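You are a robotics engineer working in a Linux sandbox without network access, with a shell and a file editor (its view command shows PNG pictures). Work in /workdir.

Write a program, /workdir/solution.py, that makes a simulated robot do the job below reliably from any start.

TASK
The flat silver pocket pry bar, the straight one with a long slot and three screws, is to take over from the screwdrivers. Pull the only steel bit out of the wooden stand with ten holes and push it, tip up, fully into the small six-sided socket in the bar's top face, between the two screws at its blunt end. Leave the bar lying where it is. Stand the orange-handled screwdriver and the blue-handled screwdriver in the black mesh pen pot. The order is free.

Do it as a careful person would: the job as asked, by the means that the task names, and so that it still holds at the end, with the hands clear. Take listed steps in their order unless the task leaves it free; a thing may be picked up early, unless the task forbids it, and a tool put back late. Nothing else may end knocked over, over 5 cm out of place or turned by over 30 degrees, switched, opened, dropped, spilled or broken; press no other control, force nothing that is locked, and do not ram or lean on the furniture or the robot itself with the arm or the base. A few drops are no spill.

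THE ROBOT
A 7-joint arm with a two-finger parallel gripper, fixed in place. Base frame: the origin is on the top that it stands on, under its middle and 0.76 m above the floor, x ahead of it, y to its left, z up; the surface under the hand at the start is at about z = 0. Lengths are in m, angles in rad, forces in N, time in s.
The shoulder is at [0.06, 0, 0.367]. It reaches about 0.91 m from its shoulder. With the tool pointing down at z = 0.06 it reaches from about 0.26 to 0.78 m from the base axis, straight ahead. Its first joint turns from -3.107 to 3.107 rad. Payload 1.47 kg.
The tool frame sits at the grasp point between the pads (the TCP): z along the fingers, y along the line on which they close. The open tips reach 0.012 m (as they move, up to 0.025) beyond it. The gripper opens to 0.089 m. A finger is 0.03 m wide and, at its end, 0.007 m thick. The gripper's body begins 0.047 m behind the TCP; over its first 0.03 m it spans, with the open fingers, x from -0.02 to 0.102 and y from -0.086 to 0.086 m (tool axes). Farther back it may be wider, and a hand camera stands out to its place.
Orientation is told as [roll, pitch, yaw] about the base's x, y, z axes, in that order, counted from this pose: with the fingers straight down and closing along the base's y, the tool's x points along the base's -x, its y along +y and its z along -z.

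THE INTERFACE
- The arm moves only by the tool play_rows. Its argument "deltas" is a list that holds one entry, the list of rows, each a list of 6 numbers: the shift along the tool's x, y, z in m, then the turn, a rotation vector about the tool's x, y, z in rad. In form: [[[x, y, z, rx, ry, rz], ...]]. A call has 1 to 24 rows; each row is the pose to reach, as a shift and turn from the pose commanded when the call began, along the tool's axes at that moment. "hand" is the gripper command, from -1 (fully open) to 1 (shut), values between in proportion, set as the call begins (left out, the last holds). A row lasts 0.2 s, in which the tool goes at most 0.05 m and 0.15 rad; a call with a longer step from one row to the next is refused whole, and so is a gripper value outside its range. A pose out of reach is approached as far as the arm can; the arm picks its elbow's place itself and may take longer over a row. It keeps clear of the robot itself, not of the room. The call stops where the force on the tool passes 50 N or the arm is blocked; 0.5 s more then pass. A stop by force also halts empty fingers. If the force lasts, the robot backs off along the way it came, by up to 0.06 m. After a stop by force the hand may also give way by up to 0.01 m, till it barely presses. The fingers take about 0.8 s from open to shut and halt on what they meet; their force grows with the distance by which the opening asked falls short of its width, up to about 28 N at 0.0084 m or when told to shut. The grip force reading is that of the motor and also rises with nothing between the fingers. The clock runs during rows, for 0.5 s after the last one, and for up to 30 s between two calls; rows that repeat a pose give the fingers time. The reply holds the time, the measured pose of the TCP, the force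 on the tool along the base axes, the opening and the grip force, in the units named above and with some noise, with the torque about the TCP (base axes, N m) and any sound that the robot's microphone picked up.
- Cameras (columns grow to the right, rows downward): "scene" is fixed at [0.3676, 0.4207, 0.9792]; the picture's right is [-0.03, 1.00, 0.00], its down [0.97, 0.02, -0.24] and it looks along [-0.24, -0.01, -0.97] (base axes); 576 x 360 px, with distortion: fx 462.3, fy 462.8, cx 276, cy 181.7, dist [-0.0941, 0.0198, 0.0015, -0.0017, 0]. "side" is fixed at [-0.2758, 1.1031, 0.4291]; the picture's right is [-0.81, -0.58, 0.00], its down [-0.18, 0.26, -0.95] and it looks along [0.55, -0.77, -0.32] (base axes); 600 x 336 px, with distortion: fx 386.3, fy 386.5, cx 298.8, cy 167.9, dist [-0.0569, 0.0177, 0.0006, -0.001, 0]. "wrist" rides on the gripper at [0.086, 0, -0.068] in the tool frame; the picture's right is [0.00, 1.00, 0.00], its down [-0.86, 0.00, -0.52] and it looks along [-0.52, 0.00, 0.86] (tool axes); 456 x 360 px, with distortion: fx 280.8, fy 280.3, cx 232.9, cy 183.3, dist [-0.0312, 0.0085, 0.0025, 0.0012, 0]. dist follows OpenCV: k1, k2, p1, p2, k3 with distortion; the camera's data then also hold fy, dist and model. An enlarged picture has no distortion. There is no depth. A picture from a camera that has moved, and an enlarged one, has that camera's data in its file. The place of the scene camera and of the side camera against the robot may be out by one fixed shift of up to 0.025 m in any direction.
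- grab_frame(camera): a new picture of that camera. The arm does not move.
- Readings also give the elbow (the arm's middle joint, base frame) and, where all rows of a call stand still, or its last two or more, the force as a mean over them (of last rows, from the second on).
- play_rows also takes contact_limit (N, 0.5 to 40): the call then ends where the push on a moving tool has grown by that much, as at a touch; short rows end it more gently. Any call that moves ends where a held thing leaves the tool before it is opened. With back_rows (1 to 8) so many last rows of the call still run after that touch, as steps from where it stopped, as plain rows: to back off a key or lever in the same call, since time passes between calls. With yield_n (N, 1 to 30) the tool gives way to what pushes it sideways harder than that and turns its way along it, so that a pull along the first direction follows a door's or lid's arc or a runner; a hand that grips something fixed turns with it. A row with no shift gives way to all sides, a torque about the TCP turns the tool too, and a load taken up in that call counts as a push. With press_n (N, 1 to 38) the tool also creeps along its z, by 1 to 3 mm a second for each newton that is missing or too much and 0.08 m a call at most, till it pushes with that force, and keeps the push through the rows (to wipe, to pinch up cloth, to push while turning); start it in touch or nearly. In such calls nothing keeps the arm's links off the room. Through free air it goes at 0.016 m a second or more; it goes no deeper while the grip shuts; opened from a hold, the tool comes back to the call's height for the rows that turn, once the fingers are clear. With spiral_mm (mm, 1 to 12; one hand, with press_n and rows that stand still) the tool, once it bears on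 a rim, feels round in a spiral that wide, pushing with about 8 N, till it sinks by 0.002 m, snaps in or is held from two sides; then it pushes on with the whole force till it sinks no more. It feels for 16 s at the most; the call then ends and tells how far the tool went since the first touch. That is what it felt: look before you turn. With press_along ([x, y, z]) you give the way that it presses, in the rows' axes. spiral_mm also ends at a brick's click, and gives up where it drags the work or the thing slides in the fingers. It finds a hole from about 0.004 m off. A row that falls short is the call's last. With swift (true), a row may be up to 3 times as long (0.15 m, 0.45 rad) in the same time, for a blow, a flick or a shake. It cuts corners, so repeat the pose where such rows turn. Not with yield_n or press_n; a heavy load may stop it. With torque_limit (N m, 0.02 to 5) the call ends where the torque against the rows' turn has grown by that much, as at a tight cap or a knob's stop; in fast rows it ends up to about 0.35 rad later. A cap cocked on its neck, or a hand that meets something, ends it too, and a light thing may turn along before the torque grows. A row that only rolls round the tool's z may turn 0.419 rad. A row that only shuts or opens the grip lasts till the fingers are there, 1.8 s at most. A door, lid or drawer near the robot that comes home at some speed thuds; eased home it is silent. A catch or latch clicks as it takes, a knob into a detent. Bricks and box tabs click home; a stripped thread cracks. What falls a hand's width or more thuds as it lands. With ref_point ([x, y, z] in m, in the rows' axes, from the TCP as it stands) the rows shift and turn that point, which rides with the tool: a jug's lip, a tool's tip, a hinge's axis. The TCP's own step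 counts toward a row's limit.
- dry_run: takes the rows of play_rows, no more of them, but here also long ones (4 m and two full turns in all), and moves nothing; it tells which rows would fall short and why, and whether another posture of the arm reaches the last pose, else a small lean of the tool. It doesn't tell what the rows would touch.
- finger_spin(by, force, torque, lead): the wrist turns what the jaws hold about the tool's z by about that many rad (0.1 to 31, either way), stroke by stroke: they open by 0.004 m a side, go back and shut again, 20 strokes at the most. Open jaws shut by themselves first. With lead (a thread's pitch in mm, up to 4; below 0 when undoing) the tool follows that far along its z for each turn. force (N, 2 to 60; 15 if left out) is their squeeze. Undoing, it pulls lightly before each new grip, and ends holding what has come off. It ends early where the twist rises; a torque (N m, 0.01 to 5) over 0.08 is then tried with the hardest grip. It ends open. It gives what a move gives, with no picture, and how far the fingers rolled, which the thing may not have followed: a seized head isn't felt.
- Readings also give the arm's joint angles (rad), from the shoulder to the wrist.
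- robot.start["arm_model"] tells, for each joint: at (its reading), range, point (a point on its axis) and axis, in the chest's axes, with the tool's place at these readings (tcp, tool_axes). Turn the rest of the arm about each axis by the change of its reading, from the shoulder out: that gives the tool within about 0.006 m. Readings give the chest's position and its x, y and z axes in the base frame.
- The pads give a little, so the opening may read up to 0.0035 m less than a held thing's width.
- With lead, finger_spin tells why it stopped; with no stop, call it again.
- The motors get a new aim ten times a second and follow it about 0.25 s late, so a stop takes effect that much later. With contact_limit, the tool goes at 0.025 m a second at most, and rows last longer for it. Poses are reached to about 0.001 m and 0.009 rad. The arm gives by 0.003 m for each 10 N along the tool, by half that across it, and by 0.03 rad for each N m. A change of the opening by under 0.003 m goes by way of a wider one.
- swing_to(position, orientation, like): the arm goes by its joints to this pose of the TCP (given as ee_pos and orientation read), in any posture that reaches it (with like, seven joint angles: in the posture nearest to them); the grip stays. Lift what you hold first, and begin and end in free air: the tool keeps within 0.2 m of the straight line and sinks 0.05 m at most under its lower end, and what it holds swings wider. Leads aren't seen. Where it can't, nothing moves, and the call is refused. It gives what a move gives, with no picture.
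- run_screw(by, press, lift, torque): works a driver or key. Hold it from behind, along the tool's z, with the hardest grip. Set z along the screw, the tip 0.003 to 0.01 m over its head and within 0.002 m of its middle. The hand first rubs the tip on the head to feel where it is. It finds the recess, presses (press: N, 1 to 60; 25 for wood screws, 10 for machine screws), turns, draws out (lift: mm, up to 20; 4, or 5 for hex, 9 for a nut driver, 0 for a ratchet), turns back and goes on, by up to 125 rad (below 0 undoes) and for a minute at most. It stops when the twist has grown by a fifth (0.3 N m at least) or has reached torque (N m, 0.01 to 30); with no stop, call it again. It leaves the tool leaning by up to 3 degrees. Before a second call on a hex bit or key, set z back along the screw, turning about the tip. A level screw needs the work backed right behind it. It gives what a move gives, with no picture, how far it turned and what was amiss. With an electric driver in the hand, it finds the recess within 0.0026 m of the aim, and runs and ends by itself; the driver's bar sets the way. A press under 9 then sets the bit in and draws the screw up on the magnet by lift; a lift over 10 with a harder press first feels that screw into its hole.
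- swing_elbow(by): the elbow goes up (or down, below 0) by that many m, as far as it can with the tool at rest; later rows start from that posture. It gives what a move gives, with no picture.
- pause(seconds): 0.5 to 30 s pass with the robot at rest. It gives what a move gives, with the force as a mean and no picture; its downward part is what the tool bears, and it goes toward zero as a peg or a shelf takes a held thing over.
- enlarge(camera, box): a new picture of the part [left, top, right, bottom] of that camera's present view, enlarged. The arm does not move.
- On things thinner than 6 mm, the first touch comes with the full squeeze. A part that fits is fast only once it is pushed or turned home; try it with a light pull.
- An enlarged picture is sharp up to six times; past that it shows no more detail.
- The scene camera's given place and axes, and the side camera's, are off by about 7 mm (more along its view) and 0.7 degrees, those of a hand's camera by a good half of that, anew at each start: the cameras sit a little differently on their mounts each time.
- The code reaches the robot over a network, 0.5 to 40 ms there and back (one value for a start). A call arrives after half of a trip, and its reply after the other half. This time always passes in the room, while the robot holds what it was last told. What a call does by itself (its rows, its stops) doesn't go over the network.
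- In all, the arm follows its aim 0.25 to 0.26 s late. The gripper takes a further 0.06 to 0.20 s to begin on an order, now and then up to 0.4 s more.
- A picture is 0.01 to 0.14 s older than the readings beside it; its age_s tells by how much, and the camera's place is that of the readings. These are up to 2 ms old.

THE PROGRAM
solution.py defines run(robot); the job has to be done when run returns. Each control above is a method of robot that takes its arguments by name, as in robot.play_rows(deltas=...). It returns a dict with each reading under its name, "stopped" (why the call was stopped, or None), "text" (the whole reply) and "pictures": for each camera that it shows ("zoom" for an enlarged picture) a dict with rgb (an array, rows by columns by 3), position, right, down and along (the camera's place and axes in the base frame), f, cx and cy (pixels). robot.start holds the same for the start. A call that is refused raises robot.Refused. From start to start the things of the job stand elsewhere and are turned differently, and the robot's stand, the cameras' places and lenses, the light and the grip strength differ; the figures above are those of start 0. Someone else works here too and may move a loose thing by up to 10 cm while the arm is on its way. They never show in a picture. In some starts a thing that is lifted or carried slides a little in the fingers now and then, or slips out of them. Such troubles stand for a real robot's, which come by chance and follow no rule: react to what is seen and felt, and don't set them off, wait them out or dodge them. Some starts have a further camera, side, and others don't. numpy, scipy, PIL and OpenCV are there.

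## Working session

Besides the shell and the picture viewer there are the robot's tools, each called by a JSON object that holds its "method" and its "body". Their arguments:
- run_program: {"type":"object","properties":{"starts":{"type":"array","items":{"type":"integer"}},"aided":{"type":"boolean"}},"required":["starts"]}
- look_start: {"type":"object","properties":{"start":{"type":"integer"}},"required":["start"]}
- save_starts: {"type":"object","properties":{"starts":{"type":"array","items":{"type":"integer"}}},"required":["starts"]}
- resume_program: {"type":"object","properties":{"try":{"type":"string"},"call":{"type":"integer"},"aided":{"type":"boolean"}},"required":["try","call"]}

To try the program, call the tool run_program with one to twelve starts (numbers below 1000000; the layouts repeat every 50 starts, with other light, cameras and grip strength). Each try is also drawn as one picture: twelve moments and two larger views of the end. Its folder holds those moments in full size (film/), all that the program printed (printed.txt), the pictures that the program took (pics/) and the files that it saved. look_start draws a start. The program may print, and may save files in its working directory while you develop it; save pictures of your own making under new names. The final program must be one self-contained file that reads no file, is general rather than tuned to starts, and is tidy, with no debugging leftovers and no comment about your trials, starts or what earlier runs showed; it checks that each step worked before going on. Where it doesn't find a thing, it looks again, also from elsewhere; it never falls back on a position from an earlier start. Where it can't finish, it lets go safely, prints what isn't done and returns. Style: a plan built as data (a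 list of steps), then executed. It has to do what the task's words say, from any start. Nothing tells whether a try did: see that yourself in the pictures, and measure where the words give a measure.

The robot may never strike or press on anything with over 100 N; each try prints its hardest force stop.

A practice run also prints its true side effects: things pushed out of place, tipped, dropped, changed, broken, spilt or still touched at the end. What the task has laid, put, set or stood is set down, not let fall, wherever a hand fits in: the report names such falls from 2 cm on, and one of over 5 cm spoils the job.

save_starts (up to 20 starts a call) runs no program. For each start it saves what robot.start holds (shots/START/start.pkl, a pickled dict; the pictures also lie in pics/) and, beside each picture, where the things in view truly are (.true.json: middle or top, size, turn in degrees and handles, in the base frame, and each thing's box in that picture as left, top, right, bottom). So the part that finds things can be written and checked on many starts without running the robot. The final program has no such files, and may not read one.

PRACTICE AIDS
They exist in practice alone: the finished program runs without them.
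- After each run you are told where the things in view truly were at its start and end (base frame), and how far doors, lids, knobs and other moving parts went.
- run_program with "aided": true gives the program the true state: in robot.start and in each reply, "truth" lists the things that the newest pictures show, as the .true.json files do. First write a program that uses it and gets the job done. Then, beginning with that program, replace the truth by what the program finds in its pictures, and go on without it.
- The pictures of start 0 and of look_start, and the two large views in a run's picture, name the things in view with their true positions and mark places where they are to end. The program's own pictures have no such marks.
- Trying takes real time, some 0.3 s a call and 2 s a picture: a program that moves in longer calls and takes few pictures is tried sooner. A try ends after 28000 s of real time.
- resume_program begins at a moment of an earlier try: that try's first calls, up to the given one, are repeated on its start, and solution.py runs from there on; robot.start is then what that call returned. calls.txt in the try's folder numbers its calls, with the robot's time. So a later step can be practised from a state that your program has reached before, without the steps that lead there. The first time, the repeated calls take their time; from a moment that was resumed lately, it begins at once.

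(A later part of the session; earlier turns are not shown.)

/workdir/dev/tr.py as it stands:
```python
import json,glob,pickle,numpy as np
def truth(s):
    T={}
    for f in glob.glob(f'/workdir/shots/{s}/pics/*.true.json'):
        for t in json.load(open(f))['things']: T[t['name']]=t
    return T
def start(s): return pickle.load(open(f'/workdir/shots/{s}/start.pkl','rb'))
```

```bash
cd /workdir; cat src/50_job.py src/55_plan.py
```

```text
class Job:
    """The actions and checks that the plan is made of."""

    def __init__(self, robot):
        self.arm, self.things = Arm(robot), {}
        self.planner = Planner(self.arm, self.things)
        self.eyes = Eyes(self.arm, self.planner)
        self.hand = Hand(self.arm, self.planner, self.eyes)
        self.found, self.calibrated = False, False
        self.placed = set()     # things that have been brought to their goals

    # ---- getting ready

    def find_things(self):
        try:
            self.eyes.survey([name for name in SHAPES if name not in self.things and name not in self.placed])
            self.found = True
        finally:
            self.mark_area()

    def mark_area(self):
        """The table between the things of the job is taken to be free of clutter."""
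        if self.things and self.hand.left_at is None:
            ends = np.vstack([SHAPES[name].extent(T, 0.015) for name, T in self.things.items() if name in SHAPES])
            self.planner.area = ConvexHull(ends[:, :2]).equations

    def things_found(self):
        return self.found

    def calibrate(self):
        self.eyes.calibrate()
        self.mark_area()
        self.calibrated = True

    def camera_calibrated(self):
        return self.calibrated

    # ---- the bit

    def find_bit(self):
        """The bit is in the stand, where it was set down, or else somewhere near where it left the fingers."""
        self.arm.grip(UPRIGHT_BIT_GRIP.opening)
        self.eyes.inspect("bar", distance=0.25)
        if "upright bit" in self.things or "lying bit" in self.things:
            return
        near = self.eyes.middle() if self.hand.left_at is None else self.hand.left_at
        if not (self.find_bit_in_stand() or self.eyes.comb(near)):
            raise Snag("the bit is not to be seen")

    def sight_lying_bit(self):
        guess = self.things.pop("lying bit")
        self.eyes.look_at(carry(guess, BIT_MIDDLE), 0.16)
        score, fit = self.eyes.lying_bit(self.eyes.shoot(LYING_BIT.extent(guess, 0.015)), guess)
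        if score < 0.35:
            raise Snag("the bit is not where it was")
        self.things["lying bit"] = fit

    def stand_bit_up(self):
        """If the bit lies, pick it up from above and turn the hand level to stand it on the stand's top."""
        if "lying bit" not in self.things:
            return
        self.eyes.inspect("stand", distance=0.22)
        self.sight_lying_bit()
        if not self.hand.can_take("lying bit", [LYING_BIT_GRIP]):
            self.hand.take("lying bit", BIT_GRIPS, LYING_BIT)
            self.hand.put_down()
            self.sight_lying_bit()
        self.hand.take("lying bit", [LYING_BIT_GRIP], LYING_BIT)
        stance = self.hand.set_down(*bit_stances(self.things["stand"]), margin=0.001, comfort=0.008)
        self.hand.release("upright bit", level(stance[:3, 3], STAND_TOP, bearing(stance[:3, 1]) + np.pi / 2))
        self.arm.rise(0.06)

    def find_bit_in_stand(self):
        self.eyes.inspect("stand", distance=0.19, slant=0.42)
        _, clear, holes = self.eyes.holes()
        for hole in holes[np.argsort(clear)[:2]]:
            score, star = self.eyes.star(hole + (BIT_LENGTH - BIT_SUNK) * UP, 0.0015)
            if score > 0.35:
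                self.things["upright bit"] = shifted(star, -BIT_LENGTH * UP)
                return True
        return False

    def take_bit(self):
        """Grip the upright bit across its flats, and lift it."""
        for _ in range(3):
            bit = self.things.pop("upright bit")
            paths = [approach(bit @ level([0, 0], 0, k * np.pi / 3) @ UPRIGHT_BIT_GRIP.pose) for k in range(6)]
            index = self.planner.go(paths, np.zeros(6), UPRIGHT_BIT_GRIP.opening, "the bit", without=("stand", "bar"))
            self.hand.descend(paths[index][1])
            score, star = self.eyes.star(carry(bit, BIT_LENGTH * UP))
            if score < 0.3:
                raise Snag("the bit is not where it was")
            yaw = bearing(-self.arm.pose[:3, 0])
            twist = wrap(bearing(star[:3, 0]) - yaw, np.pi / 3)
            self.things["upright bit"] = bit = level(star[:3, 3], bit[2, 3], yaw + twist)
            if abs(twist) < 0.15:
                break
            self.arm.rise(0.03)
        target = bit @ UPRIGHT_BIT_GRIP.pose
        self.hand.descend(shifted(target, 0.003 * UP))
        self.arm.aim(FINGER_REACH * UP, bit[:3, 3], 0.0005)
        if self.arm.touch(shifted(self.arm.pose, (target[2, 3] - 0.001 - self.arm.pose[2, 3]) * UP)):
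            self.arm.rise(0.0006)
        self.hand.hold("upright bit", UPRIGHT_BIT_GRIP)
        self.placed.discard("bit")
        self.arm.rest()
        tip, _ = self.held_bit(self.eyes.shoot(carry(self.arm.pose @ self.hand.held.pose, ring(0.015, BIT_LENGTH, 4))))
        if tip is not None:
            self.hand.note(self.hand.held._replace(pose=frame(tip[:3, 3] + BIT_LENGTH * UP, [-1, 0, 0], -UP)))
        self.arm.rise(0.012, 0.003)
        self.arm.rise(0.045 - carry(self.arm.pose, self.hand.held.pose[:3, 3])[2], 0.008)
        self.hand.check()

    def held_bit(self, view):
        """The pose of the held bit's tip, if it is seen, and the place of its foot, in the tool frame."""
        tool = self.arm.pose
        score, tip = STAR.search(view, tool @ self.hand.held.pose @ level([0, 0], BIT_LENGTH), 0.0025, 0.0001)[0]
        below = tool @ pose(carry(np.linalg.inv(tool), tip[:3, 3]) + BIT_LENGTH * UP, np.diag([1.0, -1, -1]))
        clear, foot = FOOT.search(view, below, 0.0012, 0.0001)[0]
        tip, foot = np.linalg.inv(tool) @ tip, carry(np.linalg.inv(tool), (foot if clear > 0.3 else below)[:3, 3])
        log('held bit %.2f %.2f' % (score, clear), mm(tip[:3, 3]), mm(foot), 'phase %.1f' % np.degrees(wrap(bearing(tip[:3, 0]), np.pi / 3)))  # dev
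        return tip if score > 0.25 else None, foot

    def go_to_socket(self):
        """Carry the bit over the socket; gives the way, in the bar's frame, in which it is to slide into it."""
        bar, foot = self.things["bar"], self.hand.held.pose[:3, 3]
        mouth, paths, costs, ways = carry(bar, SOCKET), [], [], []
        for (way, cost), side in product(SLIDE_WAYS, (-1, 1)):
            ahead = bar[:3, :3] @ heading(way)
            yaw = bearing(ahead) + side * np.pi / 2
            paths.append([bit_pose(mouth + height * UP, foot, yaw, ahead, tilt)
                          for height, tilt in ((0.036, 0), (0.018, 0), (0.005, ENTRY_TILT), (SOCKET_FLOOR - BAR_TOP, 0))])
            costs.append(cost)
            ways.append(heading(way))
        return ways[self.planner.go(paths, costs, self.arm.opening, "the socket", without=("bar",))]

    def sight_socket(self, way):
        """Hold the bit just over the socket and look at both; gives the socket's pose, the bit's foot and the tool's yaw for it."""
        bar, inside = self.things["bar"], self.hand.held.pose
        yaw = bearing(-self.arm.pose[:3, 0])
        yaw += wrap(bearing(bar[:3, :3] @ way) + np.pi / 2 - yaw, np.pi)
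        self.hand.descend(bit_pose(carry(bar, SOCKET) + 0.018 * UP, inside[:3, 3], yaw))
        self.arm.rest()
        self.hand.check()
        view = self.eyes.shoot(np.vstack([carry(bar, SOCKET + ring(0.02, 0, 8)), carry(self.arm.pose @ inside, ring(0.005, BIT_LENGTH, 4))]))
        tip, foot = self.held_bit(view)
        if tip is None or np.linalg.norm((tip[:3, 3] - inside[:3, 3])[:2]) > 0.0012:
            raise Snag("the bit has shifted in the fingers")
        socket = self.eyes.socket(view)
        if socket is None:
            return None, foot, yaw
        twist = wrap(bearing((self.arm.pose @ tip)[:3, 0]) - bearing(-self.arm.pose[:3, 0]), np.pi / 3)
        yaw += wrap(bearing(socket[:3, :3] @ way) + np.pi / 2 - yaw, np.pi)
        return socket, foot, yaw - (twist if abs(twist) > 0.08 else 0)

    def insert_bit(self):
        way, home = self.go_to_socket(), None
        for _ in range(5):
            self.hand.check()
            socket, foot, yaw = self.sight_socket(way)
            if socket is None:
                self.arm.rise(0.03)
                self.eyes.inspect("bar", distance=0.22)
                way, home = self.go_to_socket(), None
                continue
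            home = socket[:3, 3] if home is None else home
            self.placed.add("bit")
            if self.slide_in(socket[:3, 3], socket[:3, :3] @ way, foot, yaw, home):
                return self.hand.release("bar", level(home, BAR_TOP, bearing(socket[:3, 0])) @ pose(-SOCKET, np.eye(3)))
            self.arm.rise(0.008, 0.002)
        raise Snag("the bit did not go into the socket")

    def slide_in(self, mouth, ahead, foot, yaw, home):
        """Slide the tilted bit along the bar till its foot's edge drops into the socket, right it and push it home."""
        side, start = np.cross(UP, ahead), mouth - 0.0028 * ahead

        def depth():
            return mouth[2] - carry(self.arm.pose, foot)[2]

        def glide(shift, rotation, force, rows=12):
            R = self.arm.pose[:3, :3]
            self.arm.play([np.r_[shift @ R, rotation @ R] * (i + 1) / rows for i in range(rows)],
                          press_n=force, press_along=(-UP @ R).tolist(), ref_point=foot.tolist())
            log('RES glide', mm(np.array([ahead, side, UP]) @ (carry(self.arm.pose, foot) - mouth)), np.round(rotation, 2), force)  # dev
            self.hand.check()

        self.arm.reach(bit_pose(start + 0.008 * UP, foot, yaw, ahead, ENTRY_TILT), 0.005)
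        self.arm.reach(bit_pose(start + 0.003 * UP, foot, yaw, ahead, ENTRY_TILT), 0.003)
        self.arm.aim(foot, start, 0.0005, 5)
        self.arm.touch(shifted(self.arm.pose, -0.004 * UP), 0.0005, 1.5)
        log('RES touch', mm(np.array([ahead, side, UP]) @ (carry(self.arm.pose, foot) - mouth)), 'cos %.1f' % (ahead @ self.things['bar'][:3, 0]))  # dev
        glide(0.0045 * ahead, 0 * side, 1, 24)
        for _ in range(2):
            if depth() < 0.0005:
                glide(0.0015 * ahead, 0 * side, 1)
        for _ in range(3):
            glide((0.0006 if depth() < 0.002 else 0) * ahead, -ENTRY_TILT / 3 * side, 2)
        for twist in (0.06, -0.12, 0.06):
            if 0.0005 < depth() < 0.004:
                glide(0 * ahead, twist * UP, 4, 8)
        if depth() < 0.0015:
            return False
        glide(0 * ahead, 0 * side, 12, 8)
        if depth() < 0.005:
            return False
        self.arm.play(np.zeros((4, 6)), press_n=1)
        glide((home - carry(self.arm.pose, foot)) * [1, 1, 0], 0 * side, 1)
        return True

    def bit_seated(self):
        """Whether the bit's tip stands over the socket, as low as it does when the bit is fully in."""
        if "bit" not in self.placed:
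            return False
        self.arm.grip(0.03)
        bar = self.eyes.inspect("bar", distance=0.22)
        paths = [[upright(carry(bar, SOCKET) + 0.07 * UP, bearing(bar[:3, 0]) + side * np.pi / 2 + skew)]
                 for skew in (0, -0.6, 0.6) for side in (-1, 1)]
        self.planner.go(paths, [0, 0, 1, 1, 1, 1], self.arm.opening, "the socket")
        self.arm.rest()
        view = self.eyes.shoot(carry(bar, SOCKET + np.vstack([ring(0.022, 0, 8), ring(0.006, BIT_LENGTH, 4)])))
        socket = self.eyes.socket(view)
        if socket is not None:
            tip = level(socket[:3, 3], SOCKET_FLOOR + BIT_LENGTH)
            score, star = STAR.search(view, tip, 0.004, 0.00012)[0]
            log('RES seated %.2f' % score, mm((star - tip)[:3, 3] @ self.arm.pose[:3, :3]), _T.get('size fifteen star bit', {}).get('foot_top_z'))  # dev
            if score > 0.3 and np.linalg.norm((star - tip)[:3, 3]) < 0.0012:
                return True
        return False

    # ---- the screwdrivers

    def take_driver(self, name):
        """Pick a screwdriver up by its handle, after turning it on the table if it lies badly for that."""
        self.eyes.inspect("pot")
        self.eyes.inspect(name, distance=0.27)
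        self.placed.discard(name)
        self.things.pop(name + " in pot", None)
        if not self.hand.can_take(name, POT_GRIPS):
            if self.hand.can_take(name, HANDLE_GRIPS):
                self.hand.take(name, HANDLE_GRIPS, HANDLES[name])
            else:
                self.hand.take(name, SHAFT_GRIPS, SHAFT)
            self.hand.put_down()
            self.eyes.inspect(name, distance=0.27)
        self.hand.take(name, POT_GRIPS, HANDLES[name])

    def stand_driver(self, name):
        """Lower the held screwdriver into the pot, tip first, till it stands on the floor."""
        for _ in range(3):
            pot = self.things["pot"]
            paths, costs = pot_paths(pot, self.hand.held.pose)
            _, entry, _, end = paths[self.planner.go(paths, costs, self.hand.held.grip.opening, "the pot", margin=0.001, comfort=0.006)]
            self.hand.check()
            if self.eyes.shows(RIM, pot, 0.25):
                break
            moved = (self.eyes.inspect("pot", aside=0.35) - pot)[:3, 3]
            self.things.update({other: shifted(T, moved) for other, T in self.things.items() if other.endswith(" in pot")})
        else:
            raise Snag("the pot is not to be seen clearly")
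        self.eyes.shows(HANDLES[name], self.arm.pose @ self.hand.held.pose, 0)  # dev
        self.arm.reach(entry, 0.015)
        self.hand.check()
        self.placed.add(name)
        self.arm.touch(shifted(end, 0.012 * UP), 0.005, 3.0)
        if self.arm.pose[2, 3] > end[2, 3] + 0.03:
            raise Snag("the %s screwdriver met something on its way into the pot" % name)
        self.arm.touch(shifted(self.arm.pose, (end[2, 3] - 0.012 - self.arm.pose[2, 3]) * UP), 0.001, 2.0)
        log('RES floor', mm(self.arm.pose[:3, 3] - end[:3, 3]), 'elev %.0f' % np.degrees(np.arcsin(-end[2, 2])))  # dev
        self.hand.check()
        self.eyes.shows(RIM, pot, 0.0)  # dev
        self.hand.release(name + " in pot", end @ self.hand.held.pose)

    def driver_stands(self, name):
        if name not in self.placed or not self.eyes.in_pot(name):
            return False
        self.things.pop(name, None)
        return True

    def withdraw(self):
        """Take the hand well clear of the work."""
        self.arm.rise(max(0.0, 0.26 - self.arm.pose[2, 3]))


PLAN = [
    Step("find the things", [Job.find_things], Job.things_found, ()),
    Step("calibrate the wrist camera", [Job.calibrate], Job.camera_calibrated, ()),
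    Step("seat the bit in the pry bar's socket", [Job.find_bit, Job.stand_bit_up, Job.take_bit, Job.insert_bit], Job.bit_seated, ()),
    Step("stand the orange screwdriver in the pot", [Job.take_driver, Job.stand_driver], Job.driver_stands, ("orange",)),
    Step("stand the blue screwdriver in the pot", [Job.take_driver, Job.stand_driver], Job.driver_stands, ("blue",)),
]
TRIES = 4
ROUNDS = 1


def perform(job, step, actions):
    """Run actions of a step and give the last one's result; after a snag the hand is emptied and drawn clear."""
    snags = (Snag, job.arm.robot.Refused)
    try:
        return [action(job, *step.subject) for action in actions][-1]
    except snags as snag:
        print("%s: %s" % (step.title, snag))
        with suppress(*snags):
            job.hand.recover()
        return False


def run(robot):
    job, undone = Job(robot), PLAN
    for _ in range(ROUNDS):
        for step in undone:
            for _ in range(TRIES):
                perform(job, step, step.actions)
                if perform(job, step, [step.check]):
                    break
        undone = [step for step in PLAN if not perform(job, step, [step.check])]
        if not undone:
            break
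    job.withdraw()
    for step in undone:
        print("Not done: %s" % step.title)
```

```bash
cd /workdir; cat dev/lib.py dev/m.py; grep -E 'RES|SNAG|held bit|in pot|S RIM|S LYING_BIT|S H' runs/024_start7/log.txt | cut -c1-260
```

```text
import glob,sys,os,time,pickle
sys.path.insert(0,'/workdir/dev')
from tr import *
for _f in sorted(glob.glob('/workdir/src/[0-9]*.py')): exec(compile(open(_f).read(),_f,'exec'))
NAMES={'stand':'bit stand','bar':'pocket pry bar','pot':'pen pot','orange':'cross screwdriver','blue':'flat screwdriver'}
def undist(p):
    K=np.array([[p['f'],0,p['cx']],[0,p['fy'],p['cy']],[0,0,1]]); K2=K.copy(); K2[1,1]=p['f']
    q=dict(p); q['rgb']=cv2.undistort(p['rgb'],K,p['dist'],None,K2); return q
def true_poses(T):
    out={}
    for n,k in NAMES.items():
        if k in T: out[n]=pose([*T[k]['centre'][:2],LEVELS[n]],turn(UP,np.radians(T[k]['yaw'])))
    if 'pry bar side socket' in T:
        s=T['pry bar side socket']; S=np.array(s['top']); a=np.radians(s['yaw']+92)
        out['bar']=pose([*(S-0.053*heading(a+np.radians(88)))[:2],BAR_TOP],turn(UP,a+np.radians(88)))
        if 'stand' not in out: out['stand']=pose([*(S+turn(UP,a)@np.array([-0.123,-0.203,0]))[:2],STAND_TOP],turn(UP,a+np.pi/2))
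    return out
def views(d):
    out={}
    for r in pickle.load(open(d+'/views.pkl','rb')):
        p=dict(r['pic'],rgb=cv2.imread(d+'/v%03d.png'%r['n'])[...,::-1]); v=View(p,r['correction']); v.r=r; v.pic=p; out[r['n']]=v
    return out
def mm(v,k=1): return np.round(np.asarray(v)*1000,k).tolist()
import sys,cv2,numpy as np
# m.py out cols scale files...
out,cols,sc=sys.argv[1],int(sys.argv[2]),float(sys.argv[3])
ims=[]
for f in sys.argv[4:]:
    im=cv2.imread(f); im=cv2.resize(im,(int(456*sc),int(360*sc)),interpolation=cv2.INTER_AREA if sc<1 else cv2.INTER_CUBIC)
    cv2.putText(im,'/'.join(f.split('/')[-2:])[-28:-4],(3,12),0,0.4,(0,255,0),1); ims.append(im)
while len(ims)%cols: ims.append(np.zeros_like(ims[0]))
cv2.imwrite(out,np.vstack([np.hstack(ims[i:i+cols]) for i in range(0,len(ims),cols)]))
  90s #22 held bit 0.63 0.02 [0.3, -0.1, 9.3] [0.3, -0.1, 34.3] phase -0.3
  95s #22 SNAG the upright bit slipped out of the fingers
 128s #30 S LYING_BIT wrist 30 r=0.17 p=0.0007 | 0.68 [101.0, 608.4, 3.2] -116.7 err [-1.0, 0.5] | 0.45 [142.0, 627.5, 3.2] -95.4 err [39.9, 19.6] | 0.45 [11.9, 451.9, 3.2] -93.2 err [-90.1, -156.0]
 131s #31 S LYING_BIT wrist 31 r=0.007 p=0.0003 | 0.66 [101.7, 607.1, 3.2] -118.8 err [-0.3, -0.8]
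 132s #31 S LYING_BIT wrist 31 r=0.007 p=0.0003 | 0.36 [87.6, 586.5, 3.2] 56.1 err [-14.4, -21.4]
 143s #34 S LYING_BIT wrist 34 r=0.007 p=0.0003 | 0.20 [108.7, 608.5, 3.2] -123.6 err [55.7, 23.0]
 144s #34 S LYING_BIT wrist 34 r=0.007 p=0.0003 | 0.19 [93.3, 588.6, 3.2] 60.3 err [40.3, 3.2]
 144s #34 SNAG the bit is not where it was
 173s #42 S LYING_BIT wrist 42 r=0.17 p=0.0007 | 0.47 [142.0, 627.2, 3.2] -95.9 err [89.0, 41.7] | 0.46 [53.8, 586.1, 3.2] -163.4 err [0.8, 0.7] | 0.42 [11.9, 452.0, 3.2] -93.2 err [-41.1, -133.5]
 177s #43 S LYING_BIT wrist 43 r=0.007 p=0.0003 | 0.29 [141.6, 626.9, 12.7] -93.7 err [88.5, 41.5]
 178s #43 S LYING_BIT wrist 43 r=0.007 p=0.0003 | 0.25 [146.4, 598.4, 12.7] 84.9 err [93.4, 13.0]
 180s #44 S LYING_BIT wrist 44 r=0.007 p=0.0003 | 0.62 [51.7, 584.8, 3.2] -163.3 err [-1.3, -0.6]
 181s #44 S LYING_BIT wrist 44 r=0.007 p=0.0003 | 0.31 [27.3, 579.5, 3.2] 11.8 err [-25.7, -6.0]
 191s #47 S LYING_BIT wrist 47 r=0.007 p=0.0003 | 0.33 [53.5, 585.4, 3.2] -165.6 err [0.5, -0.1]
 192s #47 S LYING_BIT wrist 47 r=0.007 p=0.0003 | 0.25 [28.3, 578.7, 3.2] 15.8 err [-24.7, -6.8]
 192s #47 SNAG the bit is not where it was
 226s #55 S LYING_BIT wrist 55 r=0.17 p=0.0007 | 0.53 [279.9, 634.3, 3.2] 107.7 err [226.9, 48.8] | 0.49 [52.1, 585.0, 3.2] -163.5 err [-1.0, -0.4] | 0.48 [142.5, 628.4, 3.2] -95.3 err [89.5, 42.9]
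 230s #56 S LYING_BIT wrist 56 r=0.007 p=0.0003 | 0.41 [279.8, 634.5, 3.2] 106.8 err [226.8, 49.0]
 231s #56 S LYING_BIT wrist 56 r=0.007 p=0.0003 | 0.31 [277.6, 660.0, 3.2] -73.3 err [224.6, 74.6]
 241s #59 S LYING_BIT wrist 59 r=0.007 p=0.0003 | 0.23 [272.1, 639.2, 3.2] 110.0 err [219.1, 53.7]
 242s #59 S LYING_BIT wrist 59 r=0.007 p=0.0003 | 0.25 [265.5, 661.0, 3.2] -78.0 err [212.5, 75.5]
 242s #59 SNAG the bit is not where it was
 262s #64 S Horange wrist 64 r=0.006 p=0.0007 | 0.81 [47.7, 649.8, 11.5] 0.1
 272s #65 S RIM wrist 65 r=0.006 p=0.0007 | 0.60 [240.7, 310.6, 98.0] 0.0
 274s #66 S Horange wrist 66 r=0.006 p=0.0007 | 0.53 [324.1, 359.3, 206.5] 28.0
 280s #66 RES floor [0.6, 1.0, -0.2] elev 49
 282s #67 S RIM wrist 67 r=0.006 p=0.0007 | 0.62 [240.7, 310.7, 98.0] 0.0
 299s #71 in pot orange [0.45 0.59] [238.0, 300.8, 83.4] [ 0.41  0.16 -0.9 ] {'name': 'cross screwdriver', 'centre': [0.235, 0.305, 0.077], 'size': [0.172, 0.026, 0.023], 'yaw': 31.0, 'tilt': 58, 'foot_top_z': [-0.002, 0.157]}
 317s #77 S Hblue wrist 77 r=0.006 p=0.0007 | 0.76 [265.7, 686.3, 11.5] 109.1
 325s #78 S RIM wrist 78 r=0.006 p=0.0007 | 0.41 [240.9, 310.1, 98.0] 0.0
 328s #79 S Hblue wrist 79 r=0.006 p=0.0007 | 0.64 [163.0, 370.5, 205.1] 147.9
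 334s #79 RES floor [0.6, 0.1, 0.4] elev 49
 336s #80 S RIM wrist 80 r=0.006 p=0.0007 | 0.41 [240.5, 312.4, 98.0] 0.0
 350s #84 in pot blue [0.51 0.69] [253.9, 312.1, 83.4] [-0.29  0.33 -0.9 ] {'name': 'flat screwdriver', 'centre': [0.254, 0.312, 0.079], 'size': [0.172, 0.026, 0.023], 'yaw': 150.0, 'tilt': 59, 'foot_top_z': [-0.001, 0.159]}
 364s #88 in pot orange [0.47 0.58] [236.5, 301.4, 83.4] [ 0.41  0.16 -0.9 ] {'name': 'cross screwdriver', 'centre': [0.235, 0.305, 0.077], 'size': [0.172, 0.026, 0.023], 'yaw': 29.0, 'tilt': 58, 'foot_top_z': [-0.002, 0.157]}
 374s #92 in pot blue [0.6  0.53] [250.9, 316.9, 77.0] [-0.37  0.42 -0.83] {'name': 'flat screwdriver', 'centre': [0.254, 0.312, 0.079], 'size': [0.172, 0.026, 0.023], 'yaw': 150.0, 'tilt': 59, 'foot_top_z': [-0.001, 0.159]}
```

```bash
cd /workdir; d=runs/024_start7; python dev/m.py /tmp/a.png 4 0.75 $d/v030.png $d/v031.png $d/v034.png $d/v042.png $d/v044.png $d/v047.png $d/v055.png $d/v056.png; sed -n '/#22 held bit/,/#35/p' $d/log.txt | cut -c1-170
```

```text
  90s #22 held bit 0.63 0.02 [0.3, -0.1, 9.3] [0.3, -0.1, 34.3] phase -0.3
  92s #22    play_rows {} t=63.5 [9.7, 399.4, 55.3] w=5.9 F [0.1, -0.7, -0.2] 
  93s #22    play_rows {} t=64.6 [10.5, 399.8, 79.5] w=5.9 F [-0.6, -1.5, -0.3] 
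  94s #22    swing_to {} t=66.5 [146.6, 602.4, 79.4] w=0.1 F [-0.3, 0.3, -0.4] 
  95s #22 SNAG the upright bit slipped out of the fingers
  96s #22    pause {} t=67.5 [146.5, 602.4, 79.5] w=0.1 F [-0.2, 0.05, 0.05] 
  96s #22    play_rows {'hand': 0.7280898876404494} t=68.8 [146.5, 602.4, 79.5] w=12.0 F [0.03, 0.08, 0.0] 
  97s #22    play_rows {} t=70.1 [146.9, 602.6, 110.4] w=12.0 F [0.4, 0.2, -0.5] 
  97s #22    play_rows {} t=71.2 [146.0, 602.8, 159.1] w=12.0 F [0.8, -1.3, 0.3] 
  98s #22    play_rows {'hand': 0.5955056179775281} t=72.5 [145.8, 603.0, 159.2] w=18.3 F [-0.17, -0.31, 0.1] 
  99s #22    swing_to {} t=74.6 [115.9, 574.0, 166.6] w=18.3 F [0.3, 0.1, 0.2] 
 100s #22    pause {} t=75.6 [115.5, 574.1, 166.1] w=18.3 F [-0.03, 0.03, -0.02] 
 102s #23 S bar wrist 23 r=0.04 p=0.0015 | 0.67 [144.9, 550.2, 9.5] 87.8 err [-0.1, 0.2]
 104s #24 S bar wrist 24 r=0.018 p=0.001 | 0.73 [144.7, 550.3, 9.5] 88.0 err [-0.3, 0.3]
 105s #24 S BAR_DETAILS wrist 24 r=0.018 p=0.0006 | 0.64 [144.7, 549.3, 9.5] 87.9
 106s #24 S BAR_DETAILS wrist 24 r=0.018 p=0.0006 | 0.19 [144.2, 536.0, 9.5] -92.1
 106s #24 S blue wrist 23 r=0.04 p=0.0015 | 0.62 [265.1, 687.1, 11.5] 109.4 err [-0.9, 0.1]
 107s #24    swing_to {} t=80.0 [53.5, 502.6, 142.4] w=18.3 F [-0.1, 0.2, 0.6] 
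 108s #24    swing_to {} t=81.3 [15.3, 402.2, 124.1] w=18.3 F [0.8, -0.6, -0.1] 
 109s #24    pause {} t=82.3 [15.4, 402.8, 124.4] w=18.3 F [0.28, 0.06, 0.0] 
 111s #25 S stand wrist 25 r=0.04 p=0.0015 | 0.86 [23.7, 399.9, 19.0] 89.9 err [-0.3, -0.1]
 112s #26 S stand wrist 26 r=0.018 p=0.001 | 0.94 [23.6, 399.9, 19.0] 89.9 err [-0.4, -0.1]
 114s #27 S stand wrist 27 r=0.016 p=0.0012 | 0.90 [23.5, 399.9, 19.0] 89.9 err [-0.5, -0.1]
 115s #27    pause {} t=84.0 [15.5, 402.8, 124.4] w=18.3 F [0.23, 0.12, 0.17] 
 116s #28 S STAR wrist 28 r=0.0015 p=0.00012 | 0.34 [9.5, 353.2, 35.0] 2.9
 116s #28    pause {} t=85.1 [15.5, 402.8, 124.4] w=18.3 F [-0.17, 0.04, 0.19] 
 118s #29 S STAR wrist 29 r=0.0015 p=0.00012 | 0.24 [11.7, 376.4, 35.0] 44.8
 120s #29    swing_to {} t=88.3 [140.5, 565.0, 156.1] w=18.3 F [0.0, 0.4, -0.2] 
 121s #29    pause {} t=89.3 [139.5, 564.6, 156.3] w=18.3 F [-0.09, -0.05, -0.13] 
 128s #30 S LYING_BIT wrist 30 r=0.17 p=0.0007 | 0.68 [101.0, 608.4, 3.2] -116.7 err [-1.0, 0.5] | 0.45 [142.0, 627.5, 3.2] -95.4 err [39.9, 19.6] | 0.45 [11.9, 451.9, 3.
 131s #31 S LYING_BIT wrist 31 r=0.007 p=0.0003 | 0.66 [101.7, 607.1, 3.2] -118.8 err [-0.3, -0.8]
 132s #31 S LYING_BIT wrist 31 r=0.007 p=0.0003 | 0.36 [87.6, 586.5, 3.2] 56.1 err [-14.4, -21.4]
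 134s #31    swing_to {} t=100.4 [54.8, 425.7, 145.0] w=18.3 F [-0.7, -0.4, 0.0] 
 135s #31    pause {} t=101.4 [54.9, 425.8, 144.8] w=18.3 F [0.23, 0.1, 0.27] 
 137s #32 S stand wrist 32 r=0.04 p=0.0015 | 0.83 [23.7, 399.4, 19.0] 89.9 err [-0.3, -0.6]
 138s #33 S stand wrist 33 r=0.018 p=0.001 | 0.94 [23.7, 399.6, 19.0] 90.0 err [-0.3, -0.4]
 140s #33    swing_to {} t=105.8 [87.9, 551.3, 69.3] w=18.3 F [0.5, 0.4, 0.4] 
 141s #33    pause {} t=106.8 [87.9, 551.3, 69.5] w=18.3 F [-0.05, -0.26, 0.16] 
 143s #34 S LYING_BIT wrist 34 r=0.007 p=0.0003 | 0.20 [108.7, 608.5, 3.2] -123.6 err [55.7, 23.0]
 144s #34 S LYING_BIT wrist 34 r=0.007 p=0.0003 | 0.19 [93.3, 588.6, 3.2] 60.3 err [40.3, 3.2]
 144s #34 SNAG the bit is not where it was
 145s #34    pause {} t=109.6 [87.9, 551.2, 69.4] w=18.3 F [-0.03, 0.13, -0.12] 
 145s #34    play_rows {'hand': 0.3191011235955056} t=110.9 [87.9, 551.2, 69.4] w=29.9 F [0.09, -0.07, 0.15] 
 146s #34    play_rows {} t=112.2 [86.0, 540.3, 99.1] w=29.9 F [0.5, -0.2, 0.8] 
 147s #34    play_rows {} t=113.3 [85.3, 540.3, 148.3] w=29.9 F [-0.2, -1.3, -0.2] 
 147s #34    play_rows {'hand': 0.5955056179775281} t=114.8 [85.7, 541.6, 148.1] w=17.8 F [0.18, 0.15, -0.07] 
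 148s #34    swing_to {} t=116.1 [138.3, 511.3, 166.5] w=17.8 F [0.4, -0.3, 0.2] 
 149s #34    pause {} t=117.1 [138.0, 511.4, 166.1] w=17.8 F [0.05, -0.08, -0.1] 
 150s #35 S bar wrist 35 r=0.04 p=0.0015 | 0.60 [144.6, 550.8, 9.5] 87.9 err [-0.4, 0.8]
```

View /tmp/a.png

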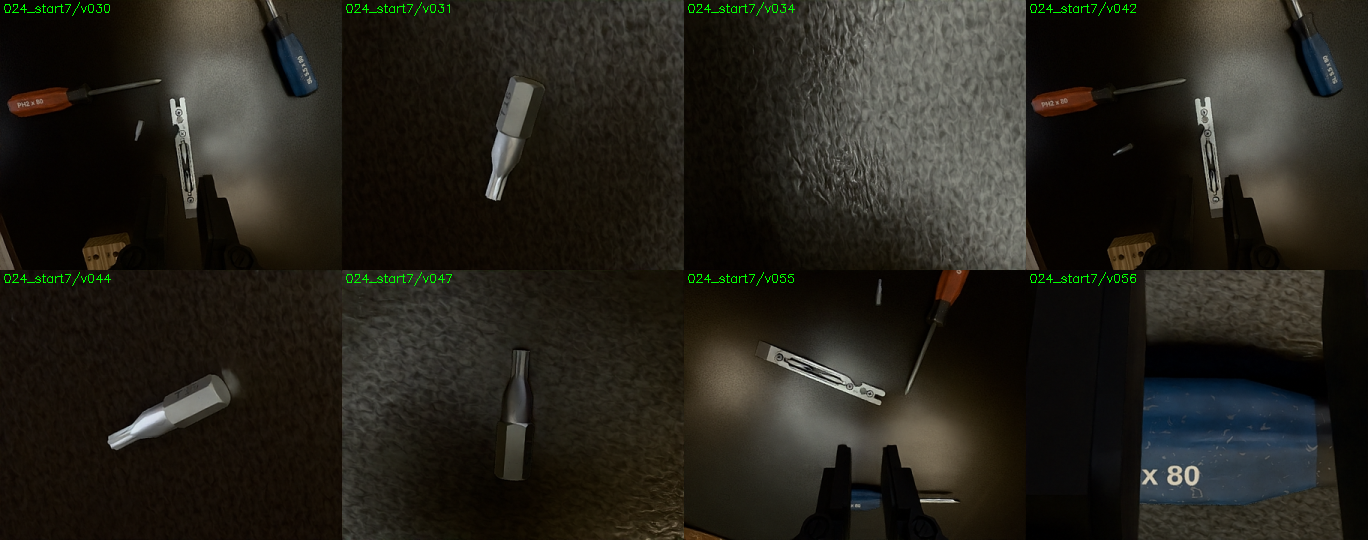

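```bash
cd /workdir; ls runs/024_start11 | grep -v '^v[0-9]'; for s in 11 2; do echo == $s; grep -E 'RES (fl|se)|SNAG|held bit|in pot|S RIM|S H' runs/024_start$s/log.txt | cut -c1-150; done; grep -B9 -A9 'did not get' runs/024_start2/log.txt | cut -c1-170
```

```text
calls.txt
film
film.png
log.txt
pics
printed.txt
solution.py
views.pkl
== 11
  93s #21 held bit 0.66 0.02 [-0.6, 0.3, 9.1] [-0.6, 0.3, 34.1] phase -0.2
 102s #22 held bit 0.47 0.68 [-0.3, 0.7, 9.1] [0.1, 0.2, 34.1] phase -1.4
 140s #25 RES seated 0.74 [-0.2, 0.1, 0.0] [0.003, 0.028]
 159s #30 SNAG the fingers did not get the orange
 186s #35 RES set down orange [-0.2, -0.1, 0.1] [0.2, 0.0, 0.8] [0.0, -0.04, 0.02]
 199s #38 S Horange wrist 38 r=0.006 p=0.0007 | 0.75 [151.8, 744.6, 11.5] 149.0
 210s #39 S RIM wrist 39 r=0.006 p=0.0007 | 0.59 [145.2, 309.4, 98.0] 0.0
 213s #40 S Horange wrist 40 r=0.006 p=0.0007 | 0.54 [195.5, 393.3, 205.3] 59.9
 218s #40 RES floor [-0.1, -0.2, -1.0] elev 49
 221s #41 S RIM wrist 41 r=0.006 p=0.0007 | 0.57 [145.5, 312.2, 98.0] 0.0
 239s #45 in pot orange [0.53 0.54] [146.5, 298.5, 83.4] [ 0.33  0.29 -0.9 ] {'name': 'cross screwdriver', 'centre': [0.14, 0.301, 0.077], 'size': [0.
 254s #50 S Hblue wrist 50 r=0.006 p=0.0007 | 0.74 [300.2, 650.5, 11.5] -136.7
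 265s #50 RES set down blue [0.5, 1.1, 2.5] [0.1, -0.6, 0.2] [0.06, 0.01, 0.0]
 277s #53 S Hblue wrist 53 r=0.006 p=0.0007 | 0.76 [264.3, 656.1, 11.5] 119.3
 283s #53 SNAG a swing was stopped: the held thing left the tool; the commanded pose is now the measured one
 302s #58 S Hblue wrist 58 r=0.006 p=0.0007 | 0.81 [240.8, 587.9, 11.5] 97.1
 308s #58 SNAG a swing was stopped: the held thing left the tool; the commanded pose is now the measured one
 338s #64 RES set down blue [0.5, 1.1, -5.0] [0.5, -0.3, 2.5] [-0.06, -0.06, 0.04]
 348s #67 S Hblue wrist 67 r=0.006 p=0.0007 | 0.78 [263.2, 654.1, 11.5] 118.9
 357s #68 S RIM wrist 68 r=0.006 p=0.0007 | 0.47 [146.7, 308.6, 98.0] 0.0
 359s #69 S Hblue wrist 69 r=0.006 p=0.0007 | 0.58 [250.7, 292.7, 207.6] -59.4
 365s #69 RES floor [0.1, -1.2, -0.1] elev 41
 367s #70 S RIM wrist 70 r=0.006 p=0.0007 | 0.30 [145.4, 307.7, 98.0] 0.0
 385s #74 in pot blue [0.62 0.62] [130.7, 315.7, 77.0] [ 0.21 -0.53 -0.83] {'name': 'flat screwdriver', 'centre': [0.133, 0.318, 0.081], 'size': [0.17
 396s #77 RES seated 0.72 [-0.2, 0.1, 0.0] [0.003, 0.028]
 409s #81 in pot orange [0.57 0.52] [146.2, 298.9, 83.4] [ 0.33  0.29 -0.9 ] {'name': 'cross screwdriver', 'centre': [0.141, 0.301, 0.077], 'size': [0
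 429s #90 in pot blue [0.57 0.63] [142.6, 314.4, 77.0] [ 0.36 -0.43 -0.83] {'name': 'flat screwdriver', 'centre': [0.133, 0.318, 0.081], 'size': [0.17
== 2
  96s #24 held bit 0.64 0.02 [-0.6, 0.6, 9.3] [-0.6, 0.6, 34.3] phase 0.6
 105s #25 held bit 0.41 0.89 [-0.2, 0.2, 9.3] [0.1, 0.1, 34.3] phase 2.0
 143s #28 RES seated 0.69 [-0.1, 0.1, -0.0] [0.003, 0.028]
 159s #33 S Horange wrist 33 r=0.006 p=0.0007 | 0.70 [138.8, 709.9, 11.5] -89.2
 170s #33 RES set down orange [0.1, 0.5, 0.5] [0.1, -0.8, -0.6] [-0.01, -0.01, -0.01]
 181s #36 S Horange wrist 36 r=0.006 p=0.0007 | 0.81 [117.7, 674.6, 11.5] 59.7
 183s #36 SNAG the fingers did not get the orange
 206s #42 S Horange wrist 42 r=0.006 p=0.0007 | 0.77 [110.3, 761.4, 11.5] 64.3
 217s #43 S RIM wrist 43 r=0.006 p=0.0007 | 0.48 [274.3, 523.6, 98.0] 0.0
 220s #44 S Horange wrist 44 r=0.006 p=0.0007 | 0.55 [195.2, 573.6, 205.9] 148.0
 226s #44 RES floor [-2.3, -0.5, -1.3] elev 48
 228s #45 S RIM wrist 45 r=0.006 p=0.0007 | 0.51 [276.2, 527.3, 98.0] 0.0
 242s #49 in pot orange [0.74 0.55] [284.4, 517.1, 83.4] [-0.43  0.01 -0.9 ] {'name': 'cross screwdriver', 'centre': [0.285, 0.522, 0.077], 'size': [0
 257s #54 S Hblue wrist 54 r=0.006 p=0.0007 | 0.59 [286.0, 748.4, 11.5] 81.5
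 267s #55 S RIM wrist 55 r=0.006 p=0.0007 | 0.49 [275.0, 523.5, 98.0] 0.0
 270s #56 S Hblue wrist 56 r=0.006 p=0.0007 | 0.49 [324.0, 443.9, 205.9] -59.0
 276s #56 RES floor [0.9, -0.9, 0.4] elev 45
 278s #57 S RIM wrist 57 r=0.006 p=0.0007 | 0.39 [282.6, 526.9, 98.0] 0.0
 304s #66 in pot blue [0.47 0.69] [272.2, 535.4, 83.4] [ 0.28 -0.33 -0.9 ] {'name': 'flat screwdriver', 'centre': [0.272, 0.536, 0.079], 'size': [0.17
 317s #69 RES seated 0.63 [-0.1, 0.0, -0.0] [0.003, 0.028]
 329s #73 in pot orange [0.51 0.7 ] [281.9, 519.7, 77.0] [-0.55  0.11 -0.83] {'name': 'cross screwdriver', 'centre': [0.29, 0.526, 0.077], 'size': [0.
 340s #77 in pot blue [0.64 0.37] [271.1, 536.0, 83.4] [ 0.09 -0.43 -0.9 ] {'name': 'flat screwdriver', 'centre': [0.272, 0.536, 0.079], 'size': [0.17
 177s #35    play_rows {'hand': 0.05617977528089879} t=153.1 [153.8, 671.8, 188.0] w=41.7 F [0.08, 0.22, -0.09] 
 178s #35    swing_to {} t=155.5 [107.6, 670.6, 130.3] w=41.7 F [0.1, 0.3, -0.1] 
 178s #35    swing_to {} t=157.8 [48.6, 623.8, 158.5] w=41.7 F [0.3, 0.9, 0.0] 
 179s #35    swing_to {} t=158.8 [69.9, 593.0, 81.6] w=41.7 F [0.4, 0.2, -0.1] 
 180s #35    pause {} t=159.8 [69.7, 593.1, 81.9] w=41.7 F [-0.21, -0.15, -0.04] 
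 181s #36 S Horange wrist 36 r=0.006 p=0.0007 | 0.81 [117.7, 674.6, 11.5] 59.7
 182s #36    play_rows {'contact_limit': 4.0} t=163.1 [85.7, 621.1, 30.7] w=41.7 F [-0.7, 0.0, -0.1] 
 183s #36    play_rows {'hand': 1.0} t=164.8 [86.2, 620.7, 30.3] w=0.0 F [-0.06, 0.25, 0.01] 
 183s #36    play_rows {} t=165.9 [86.2, 620.7, 30.3] w=0.0 F [-0.13, 0.11, 0.01] 
 183s #36 SNAG the fingers did not get the orange
 184s #36    pause {} t=166.9 [86.2, 620.7, 30.3] w=0.0 F [0.07, -0.22, 0.15] 
 184s #36    play_rows {'hand': 0.7303370786516854} t=168.4 [86.2, 620.7, 30.3] w=11.9 F [-0.14, 0.2, -0.2] 
 185s #36    play_rows {} t=169.8 [77.8, 605.9, 56.8] w=11.9 F [-0.7, 0.4, -0.4] 
 185s #36    play_rows {} t=170.9 [77.2, 607.1, 106.8] w=11.9 F [0.5, 0.8, 0.1] 
 186s #36    swing_to {} t=172.4 [175.1, 567.2, 188.6] w=11.9 F [0.2, 0.0, 0.7] 
 187s #36    swing_to {} t=174.4 [259.6, 496.1, 303.5] w=11.9 F [-0.2, -0.6, 0.3] 
 187s #36    pause {} t=175.5 [259.6, 496.1, 303.7] w=11.9 F [0.03, -0.01, -0.3] 
 189s #37 S stand wrist 37 r=0.04 p=0.0015 | 0.79 [69.7, 450.3, 19.0] 90.2 err [-0.3, 0.3]
 189s #37 S bar wrist 37 r=0.04 p=0.0015 | 0.74 [191.4, 600.2, 9.5] 88.1 err [0.4, 0.2]
```

```bash
cd /workdir; cat runs/024_start11/printed.txt; tail -5 runs/024_start11/calls.txt | cut -c1-200; grep -h 'S STAR' runs/02[0-4]*/log.txt | awk '{print $7, $10}' | sort | awk '{a[$1]=a[$1]" "$2} END {for (k in a) print k, a[k]}'
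```

```text
stand the orange screwdriver in the pot: the fingers did not get the orange
stand the blue screwdriver in the pot: a swing was stopped: the held thing left the tool; the commanded pose is now the measured one
stand the blue screwdriver in the pot: a swing was stopped: the held thing left the tool; the commanded pose is now the measured one
real 430s, 90 pictures
336 475.2 s enlarge
337 478.4 s swing_to
338 479.4 s pause
339 479.5 s enlarge
340 480.3 s play_rows
r=0.003  0.51 0.52 0.53 0.53 0.53 0.54 0.55 0.57 0.59 0.59 0.60 0.62 0.63 0.67 0.68 0.68 0.72
r=0.0015  0.10 0.11 0.14 0.14 0.15 0.17 0.17 0.20 0.24 0.34 0.39 0.44 0.46 0.51 0.51 0.52 0.53 0.54 0.54 0.55 0.56 0.57 0.58 0.58 0.59 0.63
r=0.004  0.26 0.63 0.69 0.72 0.72 0.74 0.74 0.80
r=0.0025  0.41 0.42 0.42 0.43 0.44 0.44 0.44 0.46 0.47 0.47 0.48 0.49 0.54 0.55 0.56 0.57 0.57 0.57 0.58 0.58 0.58 0.58 0.59 0.59 0.59 0.59 0.59 0.62 0.62 0.62 0.63 0.63 0.63 0.64 0.64 0.65 0.65 0.65 0.65 0.66 0.66 0.66 0.66 0.66 0.66 0.67 0.67 0.67 0.67 0.67 0.67 0.67 0.67 0.67 0.68 0.68 0.68 0.68 0.68 0.69 0.69 0.69 0.69 0.69 0.70 0.71 0.71 0.71 0.71 0.71 0.71 0.71 0.73 0.73 0.73
```

```bash
cd /workdir; grep -il 'click' runs/*/log.txt runs/*/printed.txt 2>/dev/null | head; grep -h -i 'sound\|hear\|click\|thud' runs/*/log.txt runs/*/printed.txt | cut -c1-200 | tail -5; sed -n '/RES touch/,/RES seated/p' runs/024_start2/log.txt | grep -v ' S ' | cut -c1-150 | head -24; python - <<'E'
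import cv2,numpy as np
ims=[cv2.resize(cv2.imread('/workdir/shots/%d/pics/000_wrist.png'%s),(152,120),interpolation=cv2.INTER_AREA) for s in range(32)]
cv2.imwrite('/tmp/a.png',np.vstack([np.hstack(ims[i:i+8]) for i in range(0,32,8)]))
E
```

```text
 267s #55    swing_to {} t=174.1 [534.2, 343.2, 355.4] w=5.6 F [-0.2, -0.4, -0.7]  heard: thud, thud
 110s #25 RES touch [-3.2, -0.4, 0.6] cos 0.5
 114s #25    play_rows {'press_n': 1} t=80.8 [183.7, 659.5, 41.4] w=5.3 F [-0.5, 0.3, 0.3] 
 114s #25 RES glide [1.4, -1.0, -0.9] [-0. -0.  0.] 1
 117s #25    play_rows {'press_n': 2} t=83.7 [186.0, 658.5, 41.2] w=6.0 F [-0.1, 0.6, 1.2] 
 117s #25 RES glide [2.1, -1.5, -1.9] [ 0.05  0.08 -0.  ] 2
 119s #25    play_rows {'press_n': 2} t=86.6 [187.6, 656.3, 40.1] w=6.0 F [0.2, 2.2, 1.1] 
 119s #25 RES glide [3.0, -0.7, -3.5] [ 0.05  0.08 -0.  ] 2
 122s #25    play_rows {'press_n': 2} t=89.6 [190.7, 655.3, 37.2] w=5.8 F [0.5, -0.7, 2.7] 
 122s #25 RES glide [3.1, -1.4, -6.6] [ 0.05  0.08 -0.  ] 2
 124s #25    play_rows {'press_n': 12} t=91.7 [190.9, 656.6, 37.2] w=5.8 F [-0.29, -3.75, 10.7] 
 124s #25 RES glide [3.8, -2.7, -6.6] [-0. -0.  0.] 12
 126s #25    play_rows {'press_n': 1} t=93.0 [190.2, 655.2, 37.0] w=5.8 F [-0.01, 0.7, 3.15] 
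 128s #25    play_rows {'press_n': 1} t=96.0 [192.9, 651.5, 37.1] w=5.8 F [-0.3, 1.1, 0.5] 
 128s #25 RES glide [-0.7, 0.6, -6.7] [-0. -0.  0.] 1
 130s #25    play_rows {'hand': 0.5955056179775281} t=97.5 [193.3, 651.5, 36.6] w=18.2 F [-0.22, -0.27, 1.54] 
 131s #25    play_rows {} t=99.6 [192.8, 651.4, 96.9] w=18.2 F [0.5, -0.4, 0.3] 
 131s #25    play_rows {'hand': 0.3258426966292135} t=101.1 [193.6, 651.8, 96.6] w=30.1 F [-0.03, 0.09, 0.29] 
 133s #25    swing_to {} t=104.3 [160.1, 625.9, 135.7] w=30.1 F [-0.3, -0.2, -0.5] 
 134s #25    pause {} t=105.3 [160.2, 625.8, 135.6] w=30.1 F [-0.09, 0.05, -0.05] 
 141s #27    swing_to {} t=109.8 [193.4, 652.2, 79.5] w=30.1 F [-0.7, -0.2, -0.5] 
 142s #27    pause {} t=110.9 [192.9, 652.1, 79.3] w=30.1 F [-0.23, -0.16, 0.11] 
 143s #28 RES seated 0.69 [-0.1, 0.1, -0.0] [0.003, 0.028]
```

View /tmp/a.png

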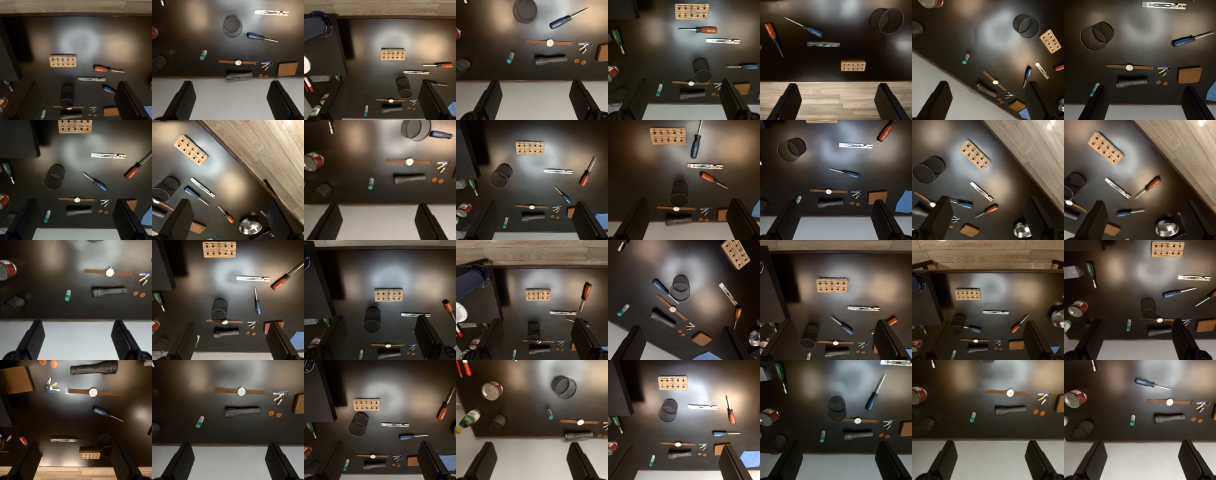

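```bash
cd /workdir; python - <<'E'
import json,cv2,numpy as np,glob
d=json.load(open(glob.glob('shots/0/pics/*scene.true.json')[0]))
d=d if isinstance(d,list) else list(d.values())[0]
print([(t['name'],t.get('size')) for t in d])
im=cv2.imread('shots/24/pics/000_wrist.png')[30:130,100:226]; im2=cv2.imread('shots/16/pics/000_wrist.png')[130:230,330:456]
cv2.imwrite('/tmp/a.png',cv2.resize(np.hstack([im,im2]),None,fx=3.5,fy=3.5,interpolation=cv2.INTER_CUBIC))
E
```

```text
Traceback (most recent call last):
  File "<stdin>", line 4, in <module>
TypeError: 'float' object is not iterable
```

View /tmp/a.png

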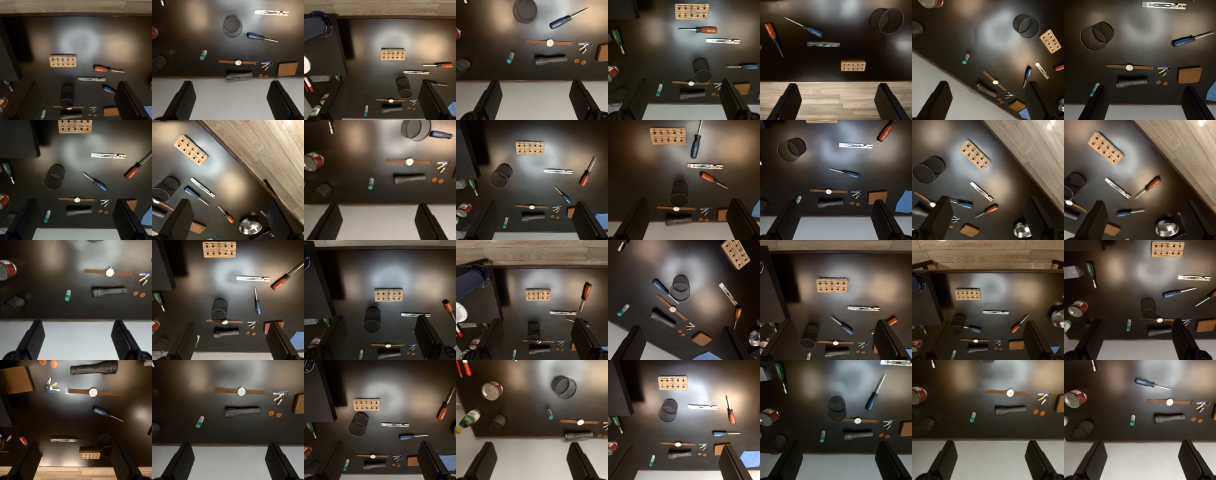

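```bash
cd /workdir; python - <<'E'
import json,cv2,numpy as np,glob
d=json.load(open(glob.glob('shots/0/pics/*scene.true.json')[0]))
d=[v for v in d.values() if isinstance(v,list)][0]
print([(t['name'],t.get('size')) for t in d])
im=cv2.imread('shots/24/pics/000_wrist.png')[30:130,100:226]; im2=cv2.imread('shots/16/pics/000_wrist.png')[130:230,330:456]
cv2.imwrite('/tmp/b.png',cv2.resize(np.hstack([im,im2]),None,fx=3,fy=3,interpolation=cv2.INTER_CUBIC))
E
```

```text
[('size fifteen star bit', [0.025, 0.007, 0.006]), ('pry bar side socket', [0.007, 0.007]), ('cross screwdriver', [0.172, 0.026, 0.023]), ('pen pot', [0.08, 0.08, 0.098]), ('flat screwdriver', [0.172, 0.026, 0.023]), ('bit stand', [0.128, 0.056, 0.019]), ('cross bit', [0.025, 0.007, 0.006]), ('pry bar cover plate', [0.132, 0.018, 0.002]), ('pocket pry bar', [0.156, 0.018, 0.007]), ('flat bit', [0.025, 0.007, 0.006])]
```

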